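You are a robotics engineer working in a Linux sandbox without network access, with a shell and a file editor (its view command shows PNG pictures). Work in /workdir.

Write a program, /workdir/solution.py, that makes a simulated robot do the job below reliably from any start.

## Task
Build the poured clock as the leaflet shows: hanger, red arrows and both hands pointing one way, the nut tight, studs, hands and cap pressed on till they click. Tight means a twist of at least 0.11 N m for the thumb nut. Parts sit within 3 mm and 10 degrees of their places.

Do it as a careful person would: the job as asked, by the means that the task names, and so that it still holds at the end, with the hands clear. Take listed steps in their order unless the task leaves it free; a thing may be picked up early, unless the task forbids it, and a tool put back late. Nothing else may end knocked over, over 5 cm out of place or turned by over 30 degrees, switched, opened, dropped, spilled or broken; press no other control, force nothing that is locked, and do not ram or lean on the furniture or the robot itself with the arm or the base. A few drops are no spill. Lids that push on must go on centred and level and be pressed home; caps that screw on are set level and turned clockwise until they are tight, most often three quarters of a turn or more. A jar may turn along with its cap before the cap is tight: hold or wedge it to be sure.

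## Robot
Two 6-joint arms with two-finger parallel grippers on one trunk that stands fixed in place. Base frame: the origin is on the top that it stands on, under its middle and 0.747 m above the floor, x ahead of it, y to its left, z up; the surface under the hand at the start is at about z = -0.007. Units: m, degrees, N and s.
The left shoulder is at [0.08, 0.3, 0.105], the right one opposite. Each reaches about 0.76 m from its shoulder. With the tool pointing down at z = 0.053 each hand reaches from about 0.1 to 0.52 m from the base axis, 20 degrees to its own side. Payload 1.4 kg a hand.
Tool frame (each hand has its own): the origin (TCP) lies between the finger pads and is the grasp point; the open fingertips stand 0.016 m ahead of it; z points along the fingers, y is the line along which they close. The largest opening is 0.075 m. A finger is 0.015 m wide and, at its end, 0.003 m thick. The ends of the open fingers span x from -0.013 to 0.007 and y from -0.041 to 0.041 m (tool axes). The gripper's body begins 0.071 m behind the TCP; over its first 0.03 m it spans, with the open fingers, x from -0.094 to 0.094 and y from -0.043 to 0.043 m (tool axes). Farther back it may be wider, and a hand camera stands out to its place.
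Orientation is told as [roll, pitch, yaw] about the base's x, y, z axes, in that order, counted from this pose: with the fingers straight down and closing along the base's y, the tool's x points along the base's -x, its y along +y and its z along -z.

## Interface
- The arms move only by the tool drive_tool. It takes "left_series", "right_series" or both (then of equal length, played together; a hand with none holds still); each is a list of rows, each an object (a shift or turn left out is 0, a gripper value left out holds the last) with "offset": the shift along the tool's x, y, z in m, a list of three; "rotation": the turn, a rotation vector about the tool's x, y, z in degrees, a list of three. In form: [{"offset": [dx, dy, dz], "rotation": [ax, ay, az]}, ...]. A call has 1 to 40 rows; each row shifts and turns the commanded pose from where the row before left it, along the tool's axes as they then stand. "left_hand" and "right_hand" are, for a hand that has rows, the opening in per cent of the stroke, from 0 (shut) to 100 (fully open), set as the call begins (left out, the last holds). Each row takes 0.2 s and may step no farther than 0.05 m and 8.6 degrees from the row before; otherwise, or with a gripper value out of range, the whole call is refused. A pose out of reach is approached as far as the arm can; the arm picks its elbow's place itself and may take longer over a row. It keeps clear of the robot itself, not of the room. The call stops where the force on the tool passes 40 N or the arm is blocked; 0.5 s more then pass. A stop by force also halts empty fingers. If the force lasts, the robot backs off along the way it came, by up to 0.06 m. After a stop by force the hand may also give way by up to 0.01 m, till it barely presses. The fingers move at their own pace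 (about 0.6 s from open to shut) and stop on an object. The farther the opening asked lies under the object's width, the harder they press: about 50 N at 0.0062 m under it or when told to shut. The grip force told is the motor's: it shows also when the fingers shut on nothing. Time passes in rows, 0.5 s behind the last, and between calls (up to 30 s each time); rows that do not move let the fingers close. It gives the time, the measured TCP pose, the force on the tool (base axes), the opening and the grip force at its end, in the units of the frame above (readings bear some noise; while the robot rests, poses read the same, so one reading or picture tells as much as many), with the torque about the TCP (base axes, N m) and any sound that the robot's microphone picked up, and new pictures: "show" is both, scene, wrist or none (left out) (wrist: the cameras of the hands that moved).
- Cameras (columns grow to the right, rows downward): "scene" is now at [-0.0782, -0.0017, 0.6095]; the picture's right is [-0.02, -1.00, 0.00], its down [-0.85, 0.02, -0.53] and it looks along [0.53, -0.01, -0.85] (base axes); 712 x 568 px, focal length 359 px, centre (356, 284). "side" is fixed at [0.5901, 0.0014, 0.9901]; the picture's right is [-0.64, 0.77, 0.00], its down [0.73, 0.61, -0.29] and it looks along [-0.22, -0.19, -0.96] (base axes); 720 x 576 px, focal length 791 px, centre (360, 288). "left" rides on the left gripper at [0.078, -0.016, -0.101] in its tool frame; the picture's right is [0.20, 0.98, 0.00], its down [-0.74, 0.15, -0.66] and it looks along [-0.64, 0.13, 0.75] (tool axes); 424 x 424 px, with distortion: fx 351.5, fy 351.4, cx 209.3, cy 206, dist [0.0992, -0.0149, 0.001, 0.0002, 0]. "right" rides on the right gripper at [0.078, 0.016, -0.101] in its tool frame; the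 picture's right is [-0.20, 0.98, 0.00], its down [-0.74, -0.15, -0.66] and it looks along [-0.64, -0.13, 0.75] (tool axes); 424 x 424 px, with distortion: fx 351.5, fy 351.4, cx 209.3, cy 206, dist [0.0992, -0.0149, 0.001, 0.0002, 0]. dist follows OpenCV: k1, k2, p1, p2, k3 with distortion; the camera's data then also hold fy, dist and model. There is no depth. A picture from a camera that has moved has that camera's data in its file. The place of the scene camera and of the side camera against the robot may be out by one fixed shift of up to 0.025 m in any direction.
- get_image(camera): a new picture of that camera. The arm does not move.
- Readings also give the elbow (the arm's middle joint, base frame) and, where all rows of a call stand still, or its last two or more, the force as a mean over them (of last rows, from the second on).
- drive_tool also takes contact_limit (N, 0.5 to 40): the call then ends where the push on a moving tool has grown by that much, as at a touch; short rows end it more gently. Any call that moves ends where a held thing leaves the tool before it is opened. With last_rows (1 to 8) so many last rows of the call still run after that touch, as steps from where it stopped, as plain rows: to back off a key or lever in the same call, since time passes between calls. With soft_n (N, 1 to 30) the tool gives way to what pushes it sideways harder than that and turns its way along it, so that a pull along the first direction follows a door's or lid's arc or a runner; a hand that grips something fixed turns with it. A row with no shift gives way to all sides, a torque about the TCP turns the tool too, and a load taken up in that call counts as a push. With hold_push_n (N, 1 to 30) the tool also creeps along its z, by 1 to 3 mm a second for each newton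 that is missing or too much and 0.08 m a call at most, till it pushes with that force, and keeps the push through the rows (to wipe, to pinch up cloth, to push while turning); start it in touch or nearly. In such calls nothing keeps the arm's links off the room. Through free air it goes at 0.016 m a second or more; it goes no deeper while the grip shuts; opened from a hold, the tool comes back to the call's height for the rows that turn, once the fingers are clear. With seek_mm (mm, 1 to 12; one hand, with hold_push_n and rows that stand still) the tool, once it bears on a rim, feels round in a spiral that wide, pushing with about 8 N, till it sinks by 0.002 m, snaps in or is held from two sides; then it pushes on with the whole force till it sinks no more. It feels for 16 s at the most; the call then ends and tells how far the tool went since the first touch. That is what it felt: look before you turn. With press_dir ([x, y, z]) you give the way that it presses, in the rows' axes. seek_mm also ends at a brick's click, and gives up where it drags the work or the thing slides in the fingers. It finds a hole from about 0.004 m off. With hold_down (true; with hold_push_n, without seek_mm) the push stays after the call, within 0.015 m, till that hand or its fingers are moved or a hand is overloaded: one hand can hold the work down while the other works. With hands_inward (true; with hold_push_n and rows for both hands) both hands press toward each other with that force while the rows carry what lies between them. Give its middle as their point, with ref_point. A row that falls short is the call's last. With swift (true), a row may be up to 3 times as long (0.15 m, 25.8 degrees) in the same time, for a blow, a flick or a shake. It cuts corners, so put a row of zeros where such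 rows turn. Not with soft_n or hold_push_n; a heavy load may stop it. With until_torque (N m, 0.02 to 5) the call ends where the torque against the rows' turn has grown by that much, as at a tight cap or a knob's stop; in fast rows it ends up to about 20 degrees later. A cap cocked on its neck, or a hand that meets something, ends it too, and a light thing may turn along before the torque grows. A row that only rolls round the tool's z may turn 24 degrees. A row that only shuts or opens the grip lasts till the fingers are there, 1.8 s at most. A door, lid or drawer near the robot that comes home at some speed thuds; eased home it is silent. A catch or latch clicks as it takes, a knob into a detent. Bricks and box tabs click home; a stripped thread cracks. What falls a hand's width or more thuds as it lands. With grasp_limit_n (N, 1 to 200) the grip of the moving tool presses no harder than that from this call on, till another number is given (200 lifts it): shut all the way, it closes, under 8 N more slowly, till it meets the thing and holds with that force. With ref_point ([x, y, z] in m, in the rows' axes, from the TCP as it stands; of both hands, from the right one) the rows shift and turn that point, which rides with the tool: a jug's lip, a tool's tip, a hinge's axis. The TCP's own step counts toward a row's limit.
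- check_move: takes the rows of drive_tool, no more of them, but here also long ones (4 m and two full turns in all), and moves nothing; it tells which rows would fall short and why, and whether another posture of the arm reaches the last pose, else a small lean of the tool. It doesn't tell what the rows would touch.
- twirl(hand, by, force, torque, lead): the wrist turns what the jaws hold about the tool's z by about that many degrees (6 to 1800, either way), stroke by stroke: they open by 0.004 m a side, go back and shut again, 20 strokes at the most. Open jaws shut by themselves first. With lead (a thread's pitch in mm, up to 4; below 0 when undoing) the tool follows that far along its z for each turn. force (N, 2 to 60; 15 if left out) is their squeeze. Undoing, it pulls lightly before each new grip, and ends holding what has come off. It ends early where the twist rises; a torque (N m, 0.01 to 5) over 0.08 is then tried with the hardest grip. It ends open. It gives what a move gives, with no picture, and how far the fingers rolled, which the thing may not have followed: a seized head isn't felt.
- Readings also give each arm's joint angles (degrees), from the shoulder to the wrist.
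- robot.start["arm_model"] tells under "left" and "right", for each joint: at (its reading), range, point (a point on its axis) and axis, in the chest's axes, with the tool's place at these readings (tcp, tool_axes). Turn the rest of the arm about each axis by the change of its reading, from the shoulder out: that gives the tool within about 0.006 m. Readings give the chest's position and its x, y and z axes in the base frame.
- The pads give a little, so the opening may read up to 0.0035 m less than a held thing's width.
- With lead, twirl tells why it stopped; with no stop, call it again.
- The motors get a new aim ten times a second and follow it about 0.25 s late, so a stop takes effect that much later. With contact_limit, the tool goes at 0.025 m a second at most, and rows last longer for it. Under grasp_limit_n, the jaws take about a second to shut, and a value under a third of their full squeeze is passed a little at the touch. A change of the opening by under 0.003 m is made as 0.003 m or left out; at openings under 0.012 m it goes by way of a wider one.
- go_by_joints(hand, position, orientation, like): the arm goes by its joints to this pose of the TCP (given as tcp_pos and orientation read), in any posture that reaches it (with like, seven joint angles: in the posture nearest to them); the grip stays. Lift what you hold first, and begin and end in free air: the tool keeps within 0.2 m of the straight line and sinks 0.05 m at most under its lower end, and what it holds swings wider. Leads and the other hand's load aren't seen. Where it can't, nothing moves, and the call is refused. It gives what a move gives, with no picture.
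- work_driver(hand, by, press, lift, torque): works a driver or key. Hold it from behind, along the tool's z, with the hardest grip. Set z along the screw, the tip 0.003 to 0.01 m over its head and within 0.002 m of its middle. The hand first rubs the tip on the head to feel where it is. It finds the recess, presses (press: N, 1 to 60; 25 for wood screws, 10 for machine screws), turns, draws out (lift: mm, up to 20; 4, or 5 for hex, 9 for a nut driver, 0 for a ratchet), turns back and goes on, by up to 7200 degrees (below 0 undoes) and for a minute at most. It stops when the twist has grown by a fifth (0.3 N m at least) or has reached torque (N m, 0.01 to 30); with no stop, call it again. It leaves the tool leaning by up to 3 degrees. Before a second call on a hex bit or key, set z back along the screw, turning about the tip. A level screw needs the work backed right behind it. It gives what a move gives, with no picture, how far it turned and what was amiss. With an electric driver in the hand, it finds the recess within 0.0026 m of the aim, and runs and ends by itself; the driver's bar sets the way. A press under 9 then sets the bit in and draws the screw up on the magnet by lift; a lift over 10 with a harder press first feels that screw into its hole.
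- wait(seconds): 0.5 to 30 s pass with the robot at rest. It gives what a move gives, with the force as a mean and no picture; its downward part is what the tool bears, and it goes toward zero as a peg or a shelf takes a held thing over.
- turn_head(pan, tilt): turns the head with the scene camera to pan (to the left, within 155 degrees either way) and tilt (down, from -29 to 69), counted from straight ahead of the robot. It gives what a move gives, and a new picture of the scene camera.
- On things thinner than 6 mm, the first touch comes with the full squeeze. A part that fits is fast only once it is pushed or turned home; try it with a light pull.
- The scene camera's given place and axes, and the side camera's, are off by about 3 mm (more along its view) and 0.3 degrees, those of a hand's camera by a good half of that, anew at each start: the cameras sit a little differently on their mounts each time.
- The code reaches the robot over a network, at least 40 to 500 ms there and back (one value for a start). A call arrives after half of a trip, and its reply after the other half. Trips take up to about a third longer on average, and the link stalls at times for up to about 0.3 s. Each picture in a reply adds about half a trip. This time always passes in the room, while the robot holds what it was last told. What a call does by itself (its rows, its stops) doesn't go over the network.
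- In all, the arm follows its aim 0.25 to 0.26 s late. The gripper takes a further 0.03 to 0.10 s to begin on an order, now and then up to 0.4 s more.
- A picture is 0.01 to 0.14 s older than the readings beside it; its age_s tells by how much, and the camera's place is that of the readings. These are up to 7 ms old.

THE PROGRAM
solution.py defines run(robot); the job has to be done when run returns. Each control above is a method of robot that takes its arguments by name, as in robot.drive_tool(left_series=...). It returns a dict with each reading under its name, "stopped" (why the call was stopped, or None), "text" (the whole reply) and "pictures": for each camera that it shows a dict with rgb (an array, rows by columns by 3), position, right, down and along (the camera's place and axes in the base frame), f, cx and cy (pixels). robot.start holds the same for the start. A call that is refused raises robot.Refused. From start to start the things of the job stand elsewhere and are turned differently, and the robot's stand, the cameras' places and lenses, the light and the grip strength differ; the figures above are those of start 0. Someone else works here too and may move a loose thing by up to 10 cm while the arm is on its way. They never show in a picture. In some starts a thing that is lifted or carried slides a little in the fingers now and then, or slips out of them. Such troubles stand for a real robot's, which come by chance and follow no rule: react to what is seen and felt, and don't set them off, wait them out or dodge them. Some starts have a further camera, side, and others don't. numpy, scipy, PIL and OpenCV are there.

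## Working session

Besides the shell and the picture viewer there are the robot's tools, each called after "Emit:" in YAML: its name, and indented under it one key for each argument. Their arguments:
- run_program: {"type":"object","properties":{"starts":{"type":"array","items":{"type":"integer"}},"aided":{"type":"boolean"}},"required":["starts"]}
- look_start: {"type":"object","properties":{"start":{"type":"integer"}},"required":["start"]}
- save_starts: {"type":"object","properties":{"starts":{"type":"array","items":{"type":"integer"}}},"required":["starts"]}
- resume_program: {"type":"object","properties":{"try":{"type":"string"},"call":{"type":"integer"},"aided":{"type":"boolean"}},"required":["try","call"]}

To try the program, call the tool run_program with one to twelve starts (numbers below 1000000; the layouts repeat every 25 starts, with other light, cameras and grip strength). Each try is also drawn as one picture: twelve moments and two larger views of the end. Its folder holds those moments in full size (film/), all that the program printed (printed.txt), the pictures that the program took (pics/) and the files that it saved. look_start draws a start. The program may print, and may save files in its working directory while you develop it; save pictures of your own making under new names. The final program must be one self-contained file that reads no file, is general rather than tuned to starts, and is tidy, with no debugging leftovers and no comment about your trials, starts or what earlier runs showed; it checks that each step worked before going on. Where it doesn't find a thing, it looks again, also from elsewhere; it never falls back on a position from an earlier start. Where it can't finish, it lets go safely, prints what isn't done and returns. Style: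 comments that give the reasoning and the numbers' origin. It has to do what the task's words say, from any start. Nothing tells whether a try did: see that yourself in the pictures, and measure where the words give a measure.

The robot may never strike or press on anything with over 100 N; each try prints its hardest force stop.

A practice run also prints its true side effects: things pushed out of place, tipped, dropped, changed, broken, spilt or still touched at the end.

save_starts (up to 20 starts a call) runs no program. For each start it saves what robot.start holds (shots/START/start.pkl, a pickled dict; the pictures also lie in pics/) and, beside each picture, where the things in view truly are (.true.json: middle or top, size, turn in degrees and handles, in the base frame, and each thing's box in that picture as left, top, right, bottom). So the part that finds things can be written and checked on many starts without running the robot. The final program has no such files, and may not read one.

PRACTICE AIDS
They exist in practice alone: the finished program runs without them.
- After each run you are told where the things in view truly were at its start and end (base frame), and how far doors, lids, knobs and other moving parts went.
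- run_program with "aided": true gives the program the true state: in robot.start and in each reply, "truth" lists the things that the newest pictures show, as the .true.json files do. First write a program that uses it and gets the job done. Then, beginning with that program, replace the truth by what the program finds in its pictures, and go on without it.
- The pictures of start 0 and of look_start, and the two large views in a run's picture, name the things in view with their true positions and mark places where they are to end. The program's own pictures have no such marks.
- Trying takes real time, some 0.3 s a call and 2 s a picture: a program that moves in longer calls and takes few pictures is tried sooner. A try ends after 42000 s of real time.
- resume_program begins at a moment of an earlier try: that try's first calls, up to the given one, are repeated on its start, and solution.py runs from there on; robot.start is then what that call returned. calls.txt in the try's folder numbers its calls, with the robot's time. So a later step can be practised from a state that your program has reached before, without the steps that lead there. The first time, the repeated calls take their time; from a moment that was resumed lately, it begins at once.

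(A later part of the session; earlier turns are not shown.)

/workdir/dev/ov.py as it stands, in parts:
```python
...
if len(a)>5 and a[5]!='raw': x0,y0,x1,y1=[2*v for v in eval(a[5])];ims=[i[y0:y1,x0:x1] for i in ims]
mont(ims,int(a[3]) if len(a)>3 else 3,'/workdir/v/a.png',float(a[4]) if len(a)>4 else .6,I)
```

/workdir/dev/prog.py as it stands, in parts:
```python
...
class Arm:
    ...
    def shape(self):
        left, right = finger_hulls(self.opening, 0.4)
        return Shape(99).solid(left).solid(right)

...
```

```bash
cd /workdir; awk '/== put minute/{f=1} f' runs/099_start219/log.txt | cut -c1-190 | head -120; grep -n "spin\|stroke\|TRUE hanger\|TRUE dial\|plan hanger\|plan dial" runs/099_start210/log.txt | cut -c1-190
```

```text
== put minute hand call 712 real 1338s cpu 97s
  c714 r 15r at [ 268.  -305.8  389.2] lag [-1.8  2.3  0.2] F [ 1.  1. -1.] op 27.7   
   check left hand would fall short: row 7, 8, 9, 10, 11, 12 (row 7: the arm would meet the robot's
   check left hand would fall short: row 7, 9, 10, 11, 12 (row 7: the arm would meet the robot's bo
   check left hand would fall short: row 7, 8, 9, 10, 11, 12 (row 7: the arm would meet the robot's
   check left hand would fall short: row 7, 8, 9, 10, 11, 12 (row 7: the arm would meet the robot's
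   check left hand would fall short: row 7, 9, 10, 11, 12 (row 7: the arm would meet the robot's bo
   check left hand would fall short: row 7, 9, 10, 12 (row 7: the arm would meet the robot's body; 
   check left hand would fall short: row 7, 8, 9, 10, 11, 12 (row 7: the arm would meet the robot's
   check left hand would fall short: row 7, 9, 10, 12 (row 7: the arm would meet the robot's body; 
   check left hand would fall short: row 7, 8, 9, 10, 11, 12 (row 7: the arm would meet the robot's
   check left hand would fall short: row 7, 8, 9, 10, 11, 12 (row 7: the arm would meet the robot's
   check left hand would fall short: row 7, 10, 12 (row 7: the arm would meet the robot's body; sho
plan cap left lean 28 way 34 tip 1 cost 11.0 pick 4.6 1 stations
  route crowding 3.2 rows 13.1
  c729 l 16r at [127.1 355.1  46.8] lag [-4.6  0.4 -2. ] F [-0. -0.  0.] op 30.6 {'left_hand': 41.333333333333336}  
   p238:  cap(31 1.00 1.0 m0.3)
  c731 l 3r at [122.3 354.5  25.1] lag [-1.2  0.8 -0.5] F [ 0. -0. -0.] op 22.7 {'left_hand': 30.666666666666668}  
   p239:  cap(33 1.00 1.0 m0.4)
  c733 l 2r at [121.2 354.9  17.8] lag [ 0.4  0.5 -3. ] F [ 0. -0.  4.] op 22.3   
   p240:  cap(35 1.00 1.0 m0.4)
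   miss [ 2.6  -0.01 -2.05]
  c735 l 2r at [121.3 354.8  17.9] lag [ 1.   0.3 -3.8] F [ 0. -0.  4.] op 22.3   
   p241:  cap(34 1.00 1.0 m1.0)
   miss [ 2.48 -0.   -2.05]
  c737 l 2r at [121.2 355.   17.9] lag [ 2.2 -0.1 -4.3] F [ 2. -0.  5.] op 22.7   
   p242:  cap(34 1.00 1.0 m0.3)
   miss [ 2.5   0.01 -2.04]
  c739 l 2r at [121.1 355.2  17.9] lag [ 3.4 -0.1 -4.7] F [ 3. -2.  3.] op 22.3   
   p243:  cap(34 1.00 1.0 m0.5)
   miss [ 2.52 -0.06 -2.01]
  c741 l 2r at [121.1 354.9  17.8] lag [ 4.2  0.1 -5.1] F [ 2. -0.  4.] op 22.7   
   p244:  cap(34 1.00 0.9 m0.7)
   miss [ 2.64  0.01 -1.93]
  c743 l 2r at [121.1 355.   17.7] lag [ 5.7  0.2 -5.9] F [ 2. -0.  4.] op 22.7   
   p245:  cap(34 1.00 1.0 m0.4)
   miss [ 2.6   0.01 -1.83]
  c745 l 2r at [121.3 355.1  17.7] lag [ 7.7  0.3 -6.3] F [ 0. -0.  5.] op 22.3   
   p246:  cap(34 1.00 1.0 m0.4)
   miss [ 2.5  -0.02 -1.83]
  c747 l 3r at [122.1 354.7  17.7] lag [ 5.3  0.4 -5.6] F [1. 2. 2.] op 11.5 {'grasp_limit_n': 200, 'left_hand': 0.0}  
  c750 l 5r at [126.  355.2  40.1] lag [1.5 0.  1.2] F [0. 0. 0.] op 11.5   
   p247:  cap(22 0.91 0.9 m0.8)
   in hand [ 1.63 -1.5  -1.7  -7.52  1.84  0.07]
   TRUE cap [123. 356.  27.] z [20. 33.] yaw 112.0 tilt 3 | est [123.1 354.7  26.7] yaw 0.0 tilt 7.1
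== held cap call 751 real 1360s cpu 99s
  route crowding 3.3 rows 21.8
  c753 l 24r at [332.9  86.3 104.2] lag [-1.8 -0.1 -0. ] F [ 2. -1.  0.] op 11.2   
   p248:  dial(203 0.90 0.7 m2.3) hold!(99 0.53 0.9 m3.7) minu(83 0.92 0.3 m3.0) minu(82 0.91 0.3 m1.2) stud(33 1.00 0.3 m1.5) hour!(33 0.76 -2.7 m0.6) hour!(29 0.90 -2.5 m1.8) stud(34 0.94 
  c755 l 3r at [331.   87.   90.6] lag [-0.1  0.6 -1.3] F [-0.  0.  2.] op 11.2   
   p249:  dial(198 0.89 0.7 m1.6) hold!(95 0.48 0.9 m3.6) minu(80 0.96 0.4 m1.1) stud(36 1.00 0.4 m1.2) hour!(31 0.71 -2.8 m0.4) hour!(32 0.72 -3.0 m1.6) stud(34 0.94 0.7 m1.0) thum!(17 0.82
   miss [0.63 0.4  0.91]
  c757 l 5r at [331.4  86.4  85.5] lag [-0.5  1.4 -6.4] F [1. 0. 2.] op 11.5   
   p250:  dial(195 0.91 0.7 m1.0) hold!(94 0.41 0.9 m3.4) minu(85 0.86 0.4 m1.0) minu(86 0.92 0.4 m1.0) stud(37 0.86 0.7 m0.7) stud(34 1.00 0.4 m0.3) hour!(32 0.91 -2.6 m0.4) hour!(28 0.75 -
   off [-0.67 -1.4   4.32]
  c759 l 12r at [331.4  86.8  85.3] lag [ -1.5   4.9 -11.4] F [1. 0. 5.] op 11.2   
   off ~
   p251:  dial(189 0.89 0.7 m1.6) hold!(92 0.41 0.9 m3.0) minu(86 0.92 0.4 m0.5) stud(37 0.95 0.7 m0.6) stud(36 1.00 0.4 m0.3) hour!(32 0.75 -2.7 m0.4) hour!(27 0.72 -2.6 m1.1) cap!(20 0.60 
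   off [-0.23 -1.21  4.25]
  c761 l 12r at [331.6  86.8  85.3] lag [  0.9   7.1 -11.9] F [ 0. -0.  4.] op 11.2   
   off ~
   p252:  dial(202 0.88 0.7 m2.3) hold!(95 0.36 0.8 m4.2) minu(77 0.87 0.3 m2.7) minu(78 0.87 0.3 m0.9) stud(36 1.00 0.4 m1.8) stud(37 0.92 0.7 m1.9) hour!(29 0.76 -2.9 m0.9) hour!(28 0.68 -
   off [-1.16 -1.83  4.37]
  c763 l 7r at [330.2  85.3  86. ] lag [ 1.1  2.9 -7.4] F [ 2. -1.  3.] op 11.2   
   p253:  dial(201 0.95 0.7 m1.5) hold!(96 0.42 0.8 m4.8) minu(76 0.87 0.3 m1.4) minu(76 0.92 0.4 m1.1) stud(34 0.94 0.7 m2.1) stud(36 1.00 0.4 m0.7) hour!(26 0.73 -3.0 m0.4) cap(21 0.76 0.9
   off [-1.36 -1.9   4.51]
  c765 l 12r at [330.   86.   85.4] lag [ -2.    5.7 -11.5] F [2. 0. 4.] op 11.2   
   off ~
   p254:  dial(196 0.93 0.7 m1.5) hold!(95 0.49 0.8 m3.8) minu(86 0.86 0.3 m0.9) minu(85 0.84 0.3 m0.5) stud(36 0.97 0.4 m1.3) stud(34 0.97 0.7 m0.9) hour!(33 0.76 -3.0 m0.4) cap!(21 0.57 0.
   off [-0.35 -1.33  4.48]
  c767 l 7r at [330.7  87.3  86. ] lag [ 0.9  1.9 -7.6] F [ 0. -1.  3.] op 11.2   
   p255:  dial(198 0.94 0.7 m1.3) hold!(95 0.56 0.8 m4.1) minu(77 0.87 0.3 m1.0) minu(77 0.91 0.3 m0.9) stud(31 1.00 0.4 m0.5) stud(35 0.89 0.7 m1.1) hour!(29 0.79 -2.7 m0.6) cap(21 0.81 0.9
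   off [-1.89 -1.37  4.52]
  c769 l 12r at [330.3  88.1  81.6] lag [-2.8  4.3 -7.9] F [2. 0. 3.] op 11.2   
   off ~
   p256:  dial(186 0.91 0.7 m1.4) hold!(90 0.56 0.8 m2.6) minu(84 0.92 0.4 m0.7) stud(35 0.97 0.7 m0.9) stud(36 1.00 0.4 m0.9) hour!(33 0.73 -3.0 m0.5) hour!(29 0.76 -3.7 m1.0) cap(21 0.95 0
   off [-0.21  0.17  0.71]
  c771 l 5r at [330.8  87.8  82. ] lag [ 0.   3.1 -6.3] F [-3.  1.  1.] op 11.2   
  c772 l 5r at [331.3  89.8  80.3] lag [ -0.6  11.8 -23.6] F [ 1. -0.  8.] op 11.2   
  c773 l 5r at [331.8  90.1  79.5] lag [ -1.9  22.3 -40.3] F [-1.  0. 13.] op 11.2   
  c774 l 5r at [331.6  90.7  78.3] lag [ -3.   33.  -55.5] F [-2.  0. 20.] op 11.2   
  c775 l 5r at [331.2  90.1  76.9] lag [ -3.7  43.7 -67.2] F [-1.  2. 24.] op 11.2   {'heard': 'snap'}
   press 25 True 121
  c776 l 8r at [331.5  89.2  81.1] lag [ 0.2  1.5 -1. ] F [1. 0. 0.] op 11.2   
  c777 l 3r at [330.1  90.2  78.9] lag [ 0.7  0.7 -1.8] F [-0.  0. -0.] op 25.2 {'left_hand': 33.333333333333336}  
  c778 l 7r at [327.   91.2 115.7] lag [ 3.  -0.9  3.7] F [ 0.  0. -1.] op 25.2   
   p257:  dial(214 0.97 0.6 m1.2) minu(110 0.86 0.1 m0.6) minu(111 0.85 0.1 m0.7) hold(103 0.65 0.6 m1.7) hour!(43 0.70 -2.6 m0.2) hour!(40 0.70 -2.7 m0.3) stud(32 1.00 0.4 m1.1) thum(33 0.9
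   TRUE cap [330.  88.  68.] z [62. 74.] yaw -167.0 tilt 0 | est [329.6  85.6  68.3] yaw 81.4 tilt 0.1
== put cap call 779 real 1457s cpu 104s
  c780 l 3r at [326.4  90.9 115.9] lag [ 2.9 -0.9  0.2] F [ 0.  0. -1.] op 37.1 {'left_hand': 49.60000000000001}  
  c781 l 11r at [325.1  91.  178.2] lag [ 0.9 -0.6 -0.8] F [-3.  1. -2.] op 37.1   
  c782 l 4r at [351.9  82.  176.7] lag [ 2.2 -0.7 -1.1] F [ 1. -1.  1.] op 37.1   
  c784 l 14r at [269.4 294.8 389.7] lag [-0.7  3.4  1.5] F [-0.  1. -3.] op 37.1   
end 784 calls 257 pictures real 1462s cpu 104s
57:   TRUE dial [429. 308.  30.] z [27. 32.] yaw -166.0 tilt 0 | est [424.8 306.4  31.8] yaw -165.9 tilt 0.1
92:plan hanger right lean 28 way 0 tip 0 cost 8.6 pick 0.3 2 stations
104:   TRUE hanger [ 426. -152.   43.] z [42. 43.] yaw -93.0 tilt 0 | est [ 417.6 -157.4   44.7] yaw -93.4 tilt 0.2
136:   TRUE hanger [391.  76.  22.] z [21. 23.] yaw 24.0 tilt 0 | est [384.6  71.9  24.8] yaw 23.8 tilt 0.1
139:plan hanger left lean 8 way 0 tip 0 cost 3.8 pick 1.0 1 stations
151:   TRUE hanger [391.  77.  87.] z [86. 88.] yaw 23.0 tilt 0 | est [384.5  73.2  89.9] yaw 22.9 tilt 0.5
182:   TRUE hanger [381.  44.  22.] z [21. 23.] yaw 115.0 tilt 0 | est [374.6  39.7  25. ] yaw 115.0 tilt 0.3
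231:plan dial right lean 90 way 24 tip 2 cost 4.7 pick 1.7 1 stations
252:   TRUE dial [429. 311.  63.] z [27. 99.] yaw -168.0 tilt 19 | est [423.3 308.2  67.5] yaw -167.8 tilt 18.7
295:   TRUE dial [400.  54.  28.] z [25. 30.] yaw 116.0 tilt 0 | est [394.6  50.   30.1] yaw 115.8 tilt 0.1
297:   spin 5.7
298:   TRUE dial [400.  54.  28.] z [25. 30.] yaw 116.0 tilt 0 | est [394.6  50.   30.1] yaw 115.8 tilt 0.1
390:   stroke 0 0 height 6.2 drift 6.1
392:   TRUE dial [399.  55.  28.] z [25. 30.] yaw 117.0 tilt 0 | est [393.7  51.9  30.4] yaw 116.8 tilt 0.1
410:   stroke 232 0 height 5.5 drift 5.2
412:   TRUE dial [400.  55.  28.] z [25. 30.] yaw 117.0 tilt 0 | est [393.7  51.4  30.3] yaw 115.9 tilt 0.1
424:   stroke 464 0 height 4.8 drift 4.6
426:   TRUE dial [401.  55.  28.] z [25. 30.] yaw 116.0 tilt 0 | est [395.3  50.8  30.3] yaw 115.2 tilt 0.1
441:   stroke 696 0 height 4.1 drift 4.5
443:   TRUE dial [400.  55.  28.] z [25. 30.] yaw 116.0 tilt 0 | est [395.1  50.7  30.3] yaw 115.1 tilt 0.1
455:   stroke 928 0 height 3.8 drift 3.5
457:   TRUE dial [401.  55.  28.] z [25. 30.] yaw 115.0 tilt 0 | est [394.8  50.7  30.4] yaw 114.1 tilt 0.1
469:   stroke 1160 0 height 2.9 drift 3.2
471:   TRUE dial [401.  55.  28.] z [25. 30.] yaw 114.0 tilt 0 | est [394.8  50.4  30.3] yaw 113.8 tilt 0.1
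483:   stroke 1392 0 height 2.2 drift 2.3
485:   TRUE dial [400.  54.  28.] z [26. 31.] yaw 113.0 tilt 0 | est [394.7  50.3  30.3] yaw 112.9 tilt 0.1
497:   stroke 1624 0 height 1.7 drift 1.8
499:   TRUE dial [401.  54.  28.] z [26. 31.] yaw 113.0 tilt 0 | est [394.7  50.2  30.3] yaw 112.4 tilt 0.1
514:   stroke 1856 0 height 1.3 drift 1.2
516:   TRUE dial [401.  54.  28.] z [26. 31.] yaw 112.0 tilt 0 | est [394.7  50.1  30.4] yaw 111.9 tilt 0.1
528:   stroke 2088 0 height 0.5 drift -0.8
530:   TRUE dial [401.  54.  28.] z [26. 31.] yaw 110.0 tilt 0 | est [394.7  50.   30.4] yaw 109.8 tilt 0.1
546:   stroke 2216 1 height 0.0 drift -1.1
548:   TRUE dial [401.  54.  28.] z [25. 31.] yaw 110.0 tilt 0 | est [394.7  49.9  30.3] yaw 109.5 tilt 0.1
558:   stroke 2316 2 height 0.1 drift -1.7
560:   TRUE dial [401.  54.  28.] z [25. 31.] yaw 110.0 tilt 0 | est [394.6  49.8  30.3] yaw 108.9 tilt 0.1
```

```bash
cd /workdir/dev; cat > mp.py <<'X'
"""mp.py cols size RUN id[:cx,cy,half] ... (raw pics)"""
import sys,cv2,numpy as np,glob
cols,size,run=int(sys.argv[1]),int(sys.argv[2]),sys.argv[3];ims=[]
for a in sys.argv[4:]:
    p=a.split(':');f=glob.glob(f'/workdir/runs/{run}/pics/{int(p[0]):03d}_*.png')[0];im=cv2.imread(f)
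    if len(p)>1: x,y,h=[int(v) for v in p[1].split(',')];im=im[max(0,y-h):y+h,max(0,x-h):x+h]
    im=cv2.resize(im,(size,size),interpolation=cv2.INTER_AREA if im.shape[0]>size else cv2.INTER_CUBIC);cv2.putText(im,f.split('/')[-1][:-4],(3,14),0,.5,(0,255,255));ims.append(im)
ims+=[0*ims[0]]*(-len(ims)%cols)
cv2.imwrite('/workdir/v/a.png',np.vstack([np.hstack(ims[i:i+cols]) for i in range(0,len(ims),cols)]))
X
./E mp.py 6 240 098_start219 891 897 923 925 937 940 943 948 950 952 957 960 962 964 966 968 970 976 981 984 986 988 990 992 994 998 1002 1006 1012 1017
```

```text
(no output)
```

View /workdir/v/a.png

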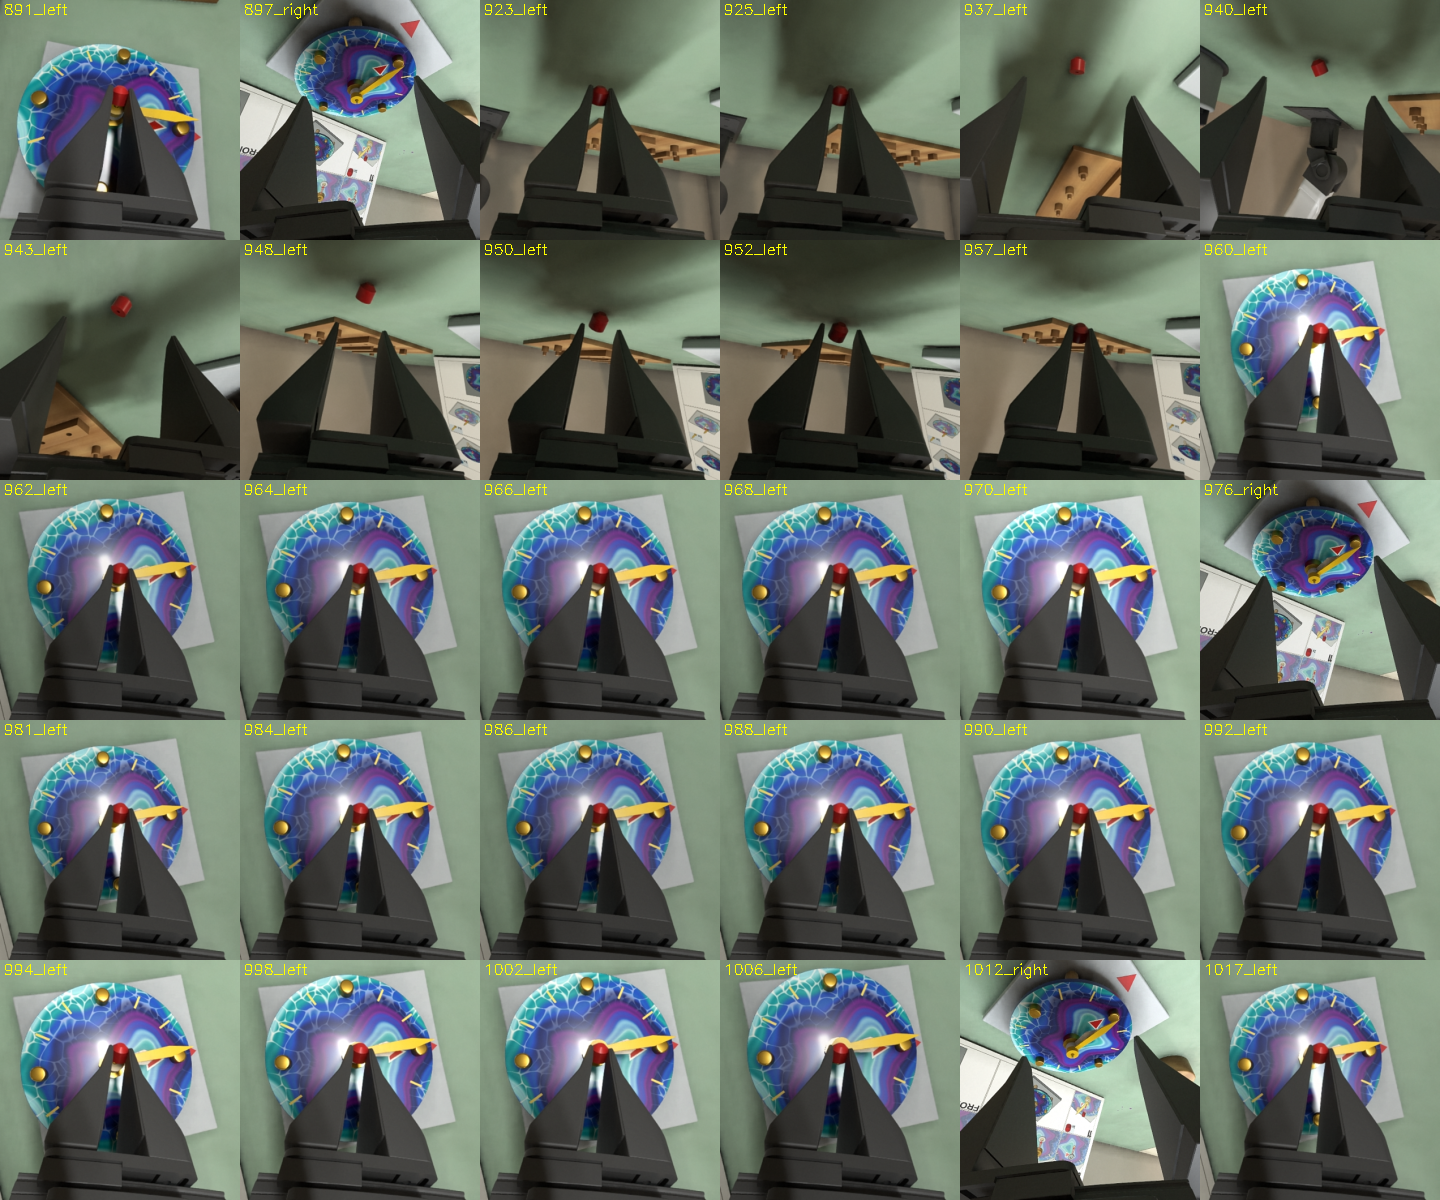

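```bash
cd /workdir/dev; ./E mp.py 7 200 098_start219 787 789:212,170,70 791:212,170,70 795:212,170,70 803:212,170,70 808:212,170,70 813 815:212,170,70 826 829 832 835 840 847 849 852 855 860 863:212,170,70 865:212,170,70 867:212,170,70 872:212,170,70 875:212,170,70 877:212,170,70 879:212,170,70 883:212,170,70 887:212,170,70 891:212,170,70; sed -n '700,860p' ../runs/098_start219/calls.txt | awk '{printf "%s:%s ", $1, substr($4,1,2)}'
```

```text
700:dr 701:ge 702:dr 703:ge 704:dr 705:ge 706:dr 707:ge 708:dr 709:ge 710:dr 711:ge 712:dr 713:ge 714:dr 715:ge 716:dr 717:ge 718:dr 719:ge 720:dr 721:ge 722:dr 723:dr 724:dr 725:dr 726:dr 727:ge 728:ch 729:dr 730:ch 731:ch 732:ch 733:ch 734:ch 735:dr 736:ge 737:dr 738:ge 739:dr 740:ge 741:dr 742:ge 743:dr 744:ge 745:dr 746:ge 747:dr 748:ge 749:dr 750:ge 751:dr 752:ge 753:dr 754:ch 755:ch 756:dr 757:ge 758:ch 759:ch 760:dr 761:ge 762:dr 763:ge 764:dr 765:dr 766:dr 767:dr 768:dr 769:ch 770:ch 771:dr 772:ch 773:dr 774:ge 775:ch 776:dr 777:ge 778:ch 779:dr 780:ge 781:ch 782:dr 783:ge 784:ch 785:ch 786:ch 787:dr 788:ge 789:dr 790:ch 791:ch 792:dr 793:ch 794:dr 795:ge 796:dr 797:ge 798:ch 799:dr 800:ge 801:ch 802:dr 803:ge 804:ch 805:ch 806:ch 807:dr 808:ge 809:dr 810:ge 811:dr 812:ge 813:dr 814:ge 815:dr 816:ch 817:ch 818:dr 819:ge 820:ch 821:dr 822:ge 823:dr 824:ge 825:dr 826:ge 827:dr 828:ge 829:dr 830:ge 831:dr 832:ge 833:dr 834:ge 835:dr 836:ge 837:dr 838:ge 839:dr 840:ch 841:dr 842:ch 843:dr 844:ge 845:ch 846:ch 847:ch 848:ch 849:ch 850:ch 851:ch 852:ch 853:ch 854:ch 855:ch 856:ch 857:ch 858:ch 859:ch 860:ch 
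```

View /workdir/v/a.png

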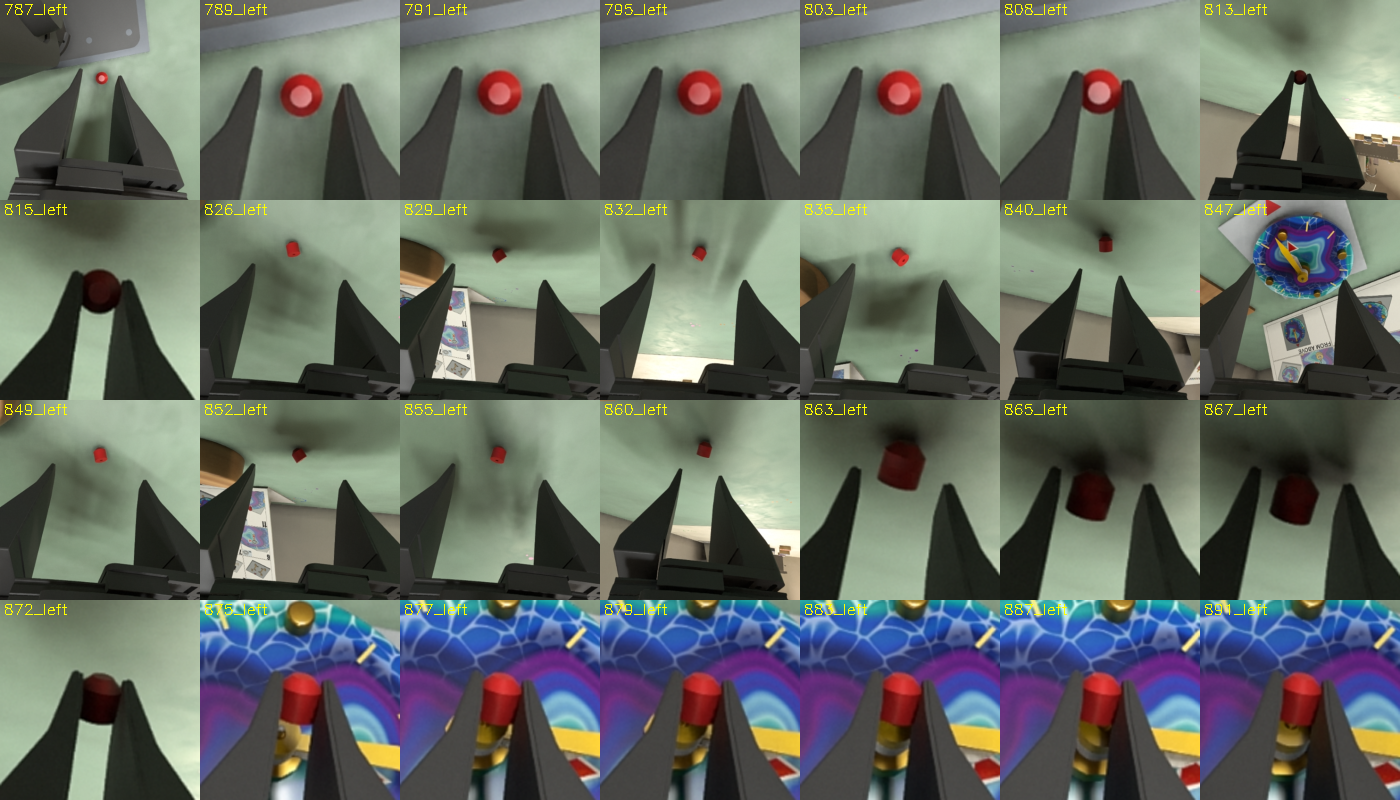

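```bash
cd /workdir; cat src/h_search.py
```

```text
# ------------------------------------------------------------------ finding the kit

BIG = ("holder", "board", "dial", "movement")       # the head camera can make these out
PANS = (0, 40, -40)                                 # together these views take in the table


class Finder(Mover):
    def __init__(self, robot):
        super().__init__(robot)
        self.kit = {name: self.new(name) for name in SHAPES if name != "stud"}
        self.studs = [self.new("stud") for _ in range(4)]
        for name, (x, y, angle) in ON_BOARD.items():
            self.kit[name].put(self.kit["board"], shift(x, y, 18) @ turn(Z, angle),
                               doubt(0.6, 0.15, 0.3, 1))
        self.specks = []                # where small parts may be: odds against, name, point
        self.tried = []                 # and the places that have been looked at
        self.failed = []                # arms and tool poses with which taking the part went wrong
        self.done = []                  # the parts that are in their places
        self.pulled = False             # the board has been pulled nearer
        self.unsure = False             # something went wrong, so things may have moved

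    def calibrate_camera(self, arm):
        """The fingers' outline tells how the camera sits on the gripper."""
        picture = self.picture(arm)
        fingers = Thing(self.belief, "fingers", finger_outline(arm.opening))
        fingers.put(arm, np.eye(4), doubt(0.05, 0.05))
        log_picture(self, picture)  #dev
        picture.clear[:] = 1
        return self.fit(picture, fingers)

    def head_picture(self, pan, tilt=52):
        self.head.loosen(doubt(0, 0, 0.05, 0.03))
        return self.picture(None, self.robot.turn_head(pan=pan, tilt=tilt)["pictures"]["scene"])

    def look(self, arm):
        """A hand's camera sees the dial that it holds edge on, so the head looks too."""
        seen = set()
        if arm.held is self.kit["dial"]:
            x, y, _ = arm.held.middle
            pan, tilt = np.arctan2([y, 570], [x + 80, np.hypot(x + 80, y)]) / DEG
            picture = self.head_picture(5 * round(pan / 5), min(5 * round(tilt / 5), 65))
            seen = self.observe(picture, BIG[:3])
        return seen | super().look(arm)

    def survey(self):
        """Finds everything. Both hands look at the big things, which calibrates the arms."""
        for arm in self.arms:
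            self.calibrate_camera(arm)
            arm.drive(self.route(arm, PARKED, STROKE)[0], 24)
            self.calibrate_camera(arm)
        pictures = [self.head_picture(pan) for pan in PANS]
        self.note_top(pictures)
        big, sure = [self.kit[name] for name in BIG], set()
        for picture, thing in itertools.product(pictures, big):
            if not thing.parent:
                self.find(picture, thing)
        leaflet = self.kit["leaflet"]   # no hand looks at it, so the best picture has to do
        self.find(max(pictures, key=lambda picture: self.find(picture, leaflet)), leaflet)
        self.note_top(pictures)         # the leaflet tells where the walls are
        for arm, (thing, roll) in itertools.product(self.arms, zip(big, (0, 50, -50, 0))):
            if thing.parent and (norm(thing.pose[:2, 3] - arm.axis) < 620 or thing is big[0]):
                seen = self.view(thing.pose[:3, 3], 270, roll=roll, arms=[arm])
                sure |= {other for other in big if self.is_shown(other, seen)}
        for thing in big:
            if thing not in sure:
                self.locate(thing)
        self.note_top(pictures)         # the head camera's shift is known by now
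        self.note_puck()
        for picture, knob in itertools.product(pictures, (self.studs[0], self.kit["cap"])):
            self.note_specks(picture, knob)
        log("specks", [(round(a, 1), b, c.round()) for a, b, c in self.specks])  #dev
        for knob in self.studs + [self.kit["cap"]]:
            with contextlib.suppress(Trouble):      # it is looked for again when it is needed
                self.locate(knob)
        log_truth(*big)  #dev

    def note_puck(self):
        """The dial lies on a puck, which it hides."""
        self.kit["puck"].put(self.kit["dial"], shift(z=-35), doubt(2))
        self.kit["puck"].hand_over(self.table)

    def is_shown(self, thing, seen):
        """Whether the things just seen bear out where this one is. A begun clock speaks for
        the holder, which it hides and of which the leaflet has drawings."""
        if thing.name == "holder" and self.done:
            return any(other.name in BIG and other.rests_on(thing) for other in seen)
        return thing in seen and self.read_arrow(self.last, thing)

    def confirm(self, thing, arm=None):
        """Whether a close view, first from where that arm is, shows the thing in its place.
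        The last two are from its sides, since the shaft can hide an arrow or a blade."""
        if arm and self.is_shown(thing, self.look(arm)):
            return True
        distance, sides = 270 if thing.name in BIG else 175, thing.pose[:3, :2].T
        return any(self.is_shown(thing, self.view(thing.middle, distance, slant, across=across))
                   for slant, across in zip((35, 55, 20, 40), [*np.zeros((2, 3)), *sides]))

    def lookouts(self, near):
        """Pictures from ever farther afield: round a point, by the head, all over the table."""
        views = [(near, distance, 30) for distance in (230, 400) if near is not None] + [None]
        views += [(thing.middle * (1 + 60 / norm(thing.middle)), 250, 20)    # hidden from the head
                  for thing in self.placed() if thing.name in BIG and thing.root is thing]
        for reach, angles in ((150, (-90, -45, 0, 45, 90)), (480, (-45, 0, 45, 90))):
            for arm, angle in itertools.product(self.arms, angles):
                spot = arm.axis + reach * turn(Z, arm.side * angle * DEG)[:2, X]
                views.append(([*spot, 0], 400, 30, 0, [arm]))
        for view in views:
            if view is None:
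                for arm in self.arms:
                    self.park(arm)
                yield from map(self.head_picture, PANS)
            elif self.on_top(view[0]):
                self.view(*view)
                if self.last:
                    yield self.last

    def locate(self, thing):
        """Makes sure of where a thing is: someone may have moved it, or it may have fallen."""
        if thing.root is not thing:
            self.locate(thing.root)
        may_topple = thing.name in KNOBS and thing.root is not self.kit["holder"]
        self.sought = thing
        in_place, self.sought = thing.parent and not may_topple and self.confirm(thing), None
        if in_place:
            return
        near, thing.parent = thing.middle if thing.parent else None, None
        if near is not None:
            self.specks, self.tried = [(0, thing.name, near)] * may_topple, []
        if self.try_specks(thing):
            return
        for picture in self.lookouts(near):
            if thing.name not in BIG:
                self.note_specks(picture, thing)
                if self.try_specks(thing):
                    return
            elif self.find(picture, thing) and self.confirm(thing):
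                if thing.name == "dial":
                    self.note_puck()
                log_truth(thing)  #dev
                return
            thing.parent = None
        raise Trouble(f"the {thing.name} is nowhere to be seen")

    def find_specks(self, picture, thing):
        """Patches of a small part's colour and size that nothing known accounts for: the odds
        against each, and its place."""
        relief, view, placed = self.relief(), inv(picture.camera.pose), self.placed()
        colour, known, dial = thing.shape.spots[0, 3], [], self.kit["dial"]
        for other, pose in placed.items():
            spots = other.shape.spots
            known.append(apply(pose, spots[(spots[:, 3] == colour) & (spots[:, 4] > 0), :3]))
        known = picture.project(apply(view, np.concatenate(known)))
        robot = self.robot_shape()
        if isinstance(picture.camera.parent, Arm):      # the head's pictures have the arms masked
            for hull in self.arm_hulls(self.arms[0])[:3] + self.arm_hulls(self.arms[1])[:3]:
                robot.solid(hull)
        blockers = [(robot, np.eye(4))] + [(other.shape, pose) for other, pose in placed.items()
                                           if other.name == "leaflet"]
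        for pixel, area in zip(*picture.patches(thing)):
            ray = picture.on_level(np.tile(pixel, (23, 1)), self.table.pose[Z, 3] + np.c_[52:6:-2])
            # It may lie on anything that the ray passes closely over, or on the table behind.
            ground = relief.height(ray, 0)
            likely = np.diff(ray[:, Z] - 9.1 < ground, prepend=0) > 0
            likely[-1] = ground[-1] < self.table.pose[Z, 3] + 1
            for point in ray[likely]:
                scale = picture.focal[0] / apply(view, point[None])[0, Z]
                size = area / scale ** 2 / ConvexHull(thing.shape.corners[:, :2]).volume / 1.27
                # On the dial, the smallest patches are its pattern.
                if (0.08 < size < 3.5 and self.on_top(point)
                        and (norm(known - pixel, axis=1) > 6 * scale + 3).all()
                        and not hidden(point[None], picture.camera.pose[:3, 3], blockers)
                        and (size > 0.35 or self.support(point, thing)[0] is not dial)):
                    yield abs(np.log(size)) + min((point - ray[-1])[Z] / 16, 1), point

    def note_specks(self, picture, thing):
        for odds, point in self.find_specks(picture, thing):
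            odds += 1.5 * sum(norm(point - place) < 14 for place in self.tried)
            if odds < 3.3:
                self.specks.append((odds, thing.name, point))

    def speck_near(self, thing, point, within):
        """The place of a patch like the thing in the newest picture, if one is near the point."""
        specks = [(odds + norm(place - point) / 10, *place)
                  for odds, place in (self.find_specks(self.last, thing) if self.last else [])
                  if norm(place - point) < within and odds < 2]
        return specks and min(specks)[1:]

    def try_specks(self, thing):
        """Looks at the likeliest places. A drop of paint can pass for a knob from one side,
        and a knob on its side for an upright one, so a look from elsewhere decides."""
        for _ in range(10):
            specks = [speck for speck in self.specks if speck[1] == thing.name]
            if not specks:
                break
            point = min(specks, key=lambda speck: speck[0])[2]
            self.specks = [speck for speck in self.specks
                           if speck[1] != thing.name or norm(speck[2] - point) > 14]
            self.tried.append(point)
            self.view(point, 170, 25)
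            if place := self.speck_near(thing, point, 25):
                favours = self.identify(thing, np.array(place))
            elif self.last:             # someone may have moved it in the meantime
                self.note_specks(self.last, thing)
            if thing.parent:
                point, thing.parent = thing.middle, None
                for slant, roll in ((65, 60), (45, -60)):       # the first may show it in shadow
                    self.view(point, 140, slant, roll)
                    if self.last:
                        self.identify(thing, point, favours)
                    if thing.parent:
                        log_truth(thing)  #dev
                        return True
                    if not self.speck_near(thing, point, 8):
                        break
        return False

    def tell_ends(self, knob):
        """Only from its side can one see which way round a knob lies."""
        point, axis, parent = knob.middle, knob.pose[:3, Z], knob.parent
        local, knob.parent = knob.within(parent), None
        self.view(point, 150, 25, across=axis)
        if self.last:
            self.identify(knob, point)
        if not knob.parent:
            knob.put(parent, local, doubt(1.5, 0.15, 0.3, 10, local))
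        log_truth(knob)  #dev

    def identify(self, thing, point, favours=0.0):
        """Places the thing if the newest picture shows it in line with the point, lying in any
        way. Gives how much worse than the best each of the ways fits."""
        pixel = self.last.project(apply(inv(self.last.camera.pose), point[None]))
        (parent, z), choices = self.support(point, thing), []
        length = np.ptp(thing.shape.corners[:, Y])
        for lying in resting_poses(thing):
            middle = apply(lying, thing.shape.middle[None])[0]
            spot = self.last.on_level(pixel, z + middle[Z])[0, :2]
            place = upright(inv(parent.pose) @ shift(*spot, z))
            any_way = thing.name in ROUND and abs(lying[Z, Z]) > 0.5
            sigmas = doubt(length / 7, 0.15, 0.3, 0 if any_way else 15, lying)
            choices += [(parent, place @ turn(Z, angle * DEG) @ shift(*-middle[:2]) @ lying, sigmas)
                        for angle in range(0, 360, 360 if any_way else 30)]
        for hole in HOLES if thing.name == "stud" and parent is self.kit["dial"] else []:
            if norm((parent.pose @ hole)[:2, 3] - point[:2]) < 9:
                cocked = shift(-2.4, 0, 4.3) @ turn(Y, 32 * DEG)        # with its pin in the hole
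                choices += [(parent, hole @ way @ cocked, doubt(1, 1, 7))
                            for way in turn(Z, np.arange(0, 360, 45) * DEG)]
        favours = np.resize(favours, len(choices))
        if thing.name in KNOBS:
            # Seen end on, one that lies looks like one that stands, as most of them do.
            ups = [local[Z, Z] for _, local, _ in choices]
            favours += np.interp(ups, (-1, -0.9, 0.9, 1), (0.08, 0, 0, 0.12))
        merits = self.try_poses(self.last, thing, choices, favours)
        if merits.max() < (1.6 if thing.name in KNOBS else 1.05):
            thing.parent = None
        return np.maximum(merits - merits.max(), -0.3)

    def support(self, point, without):
        """What a small thing at this place lies on, and the height of that."""
        best = self.table, self.table.pose[Z, 3]
        for thing, pose in self.placed().items():
            if thing.name in (*BIG, "puck") and thing is not without and thing.rests_on(self.table):
                for planes, corners in thing.shape.solids:
                    top = corners[:, Z].max()
                    inside = planes @ [*apply(inv(pose), point[None])[0, :2], top - 1, 1]
                    wide = np.ptp(corners[:, :2], axis=0).min() > 20
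                    if wide and inside.max() < 0 and pose[Z, 3] + top > best[1]:
                        best = thing, pose[Z, 3] + top
        return best
```

```bash
cd /workdir/dev; Z=":212,175,45"; ./E mp.py 7 200 098_start219 891$Z 925$Z 943:212,115,45 948:225,95,45 952$Z 957$Z 960$Z 962$Z 966$Z 968$Z 970$Z 984$Z 992$Z 994$Z 998$Z 1002$Z 1004$Z 1006$Z 1023$Z 1025$Z 1027$Z 1086$Z 1090$Z 1095$Z 1098$Z 1108$Z 1117$Z 1123$Z 1129$Z 1131$Z 1148$Z 1150$Z 1152$Z 1152 1159$Z; grep -n '"cap"' ../src/b_shapes.py; grep -n -A12 "^SEATS\|^SHAFT" ../src/b_shapes.py
```

```text
239:    "cap": knob_shape([(12, 0), (12, 9), (6, 12.2)], RED),
241:KNOBS = ("stud", "cap")
250:         "cap": (52.2, 2.5, -3)}
224:SHAFT = [(7.7, 33.5), (7.3, 39), (5.9, 45.4), (3.9, 52.2), (2.2, 57)]
225-# Where the parts lie on the parts board, 18 mm over its underside: x, y and turn.
226-ON_BOARD = {"hanger": (-60, 30, 0), "rubber washer": (-60, -85, 0),
227-            "steel washer": (-10, -85, 0), "thumb nut": (40, -85, 0),
228-            "hour hand": (5, 88, np.pi), "minute hand": (55, 88, np.pi)}
229-SHAPES = {
230-    "holder": holder_shape(), "board": board_shape(), "dial": dial_shape(),
231-    "movement": movement_shape(), "leaflet": leaflet_shape(), "hanger": hanger_shape(),
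232-    "puck": Shape(3).prism(circle(76, corners=64), 0, 35).colour(WOOD, circle(50, corners=8), 35),
233-    "rubber washer": washer_shape(24, 3, DARK), "steel washer": washer_shape(20, 1.6, GREY),
234-    "thumb nut": nut_shape(),
235-    "hour hand": hand_shape(6, 6.4, 27.7, 40, GREY),
236-    "minute hand": hand_shape(4.2, 4.4, 47.6, 68, GOLD),
--
247:SEATS = {"movement": (12, 2.5, -2), "hanger": (17.1, 9, 4.5), "rubber washer": (18.3, 11, 5),
248-         "dial": (21.2, 15, 12.5), "steel washer": (26.2, 7, 4), "thumb nut": (33.5, 2.8, -2),
249-         "stud": (0.4, 2.4, -3), "hour hand": (39, 4, -2), "minute hand": (45.4, 4.2, -2),
250-         "cap": (52.2, 2.5, -3)}
251-HOLES = turn(Z, np.arange(4) * np.pi / 2) @ shift(y=60)     # for the studs, in the dial
252-NUT_DOWN = 27.7                         # the nut's height on the movement when it is tight
253-
254-
255-def resting_poses(thing):
256-    """How a thing can rest on a level face: upright, and a knob also on its side or head."""
257-    if thing.name not in KNOBS:
258-        return [np.eye(4)]
259-    height = thing.shape.corners[:, Z].max()
```

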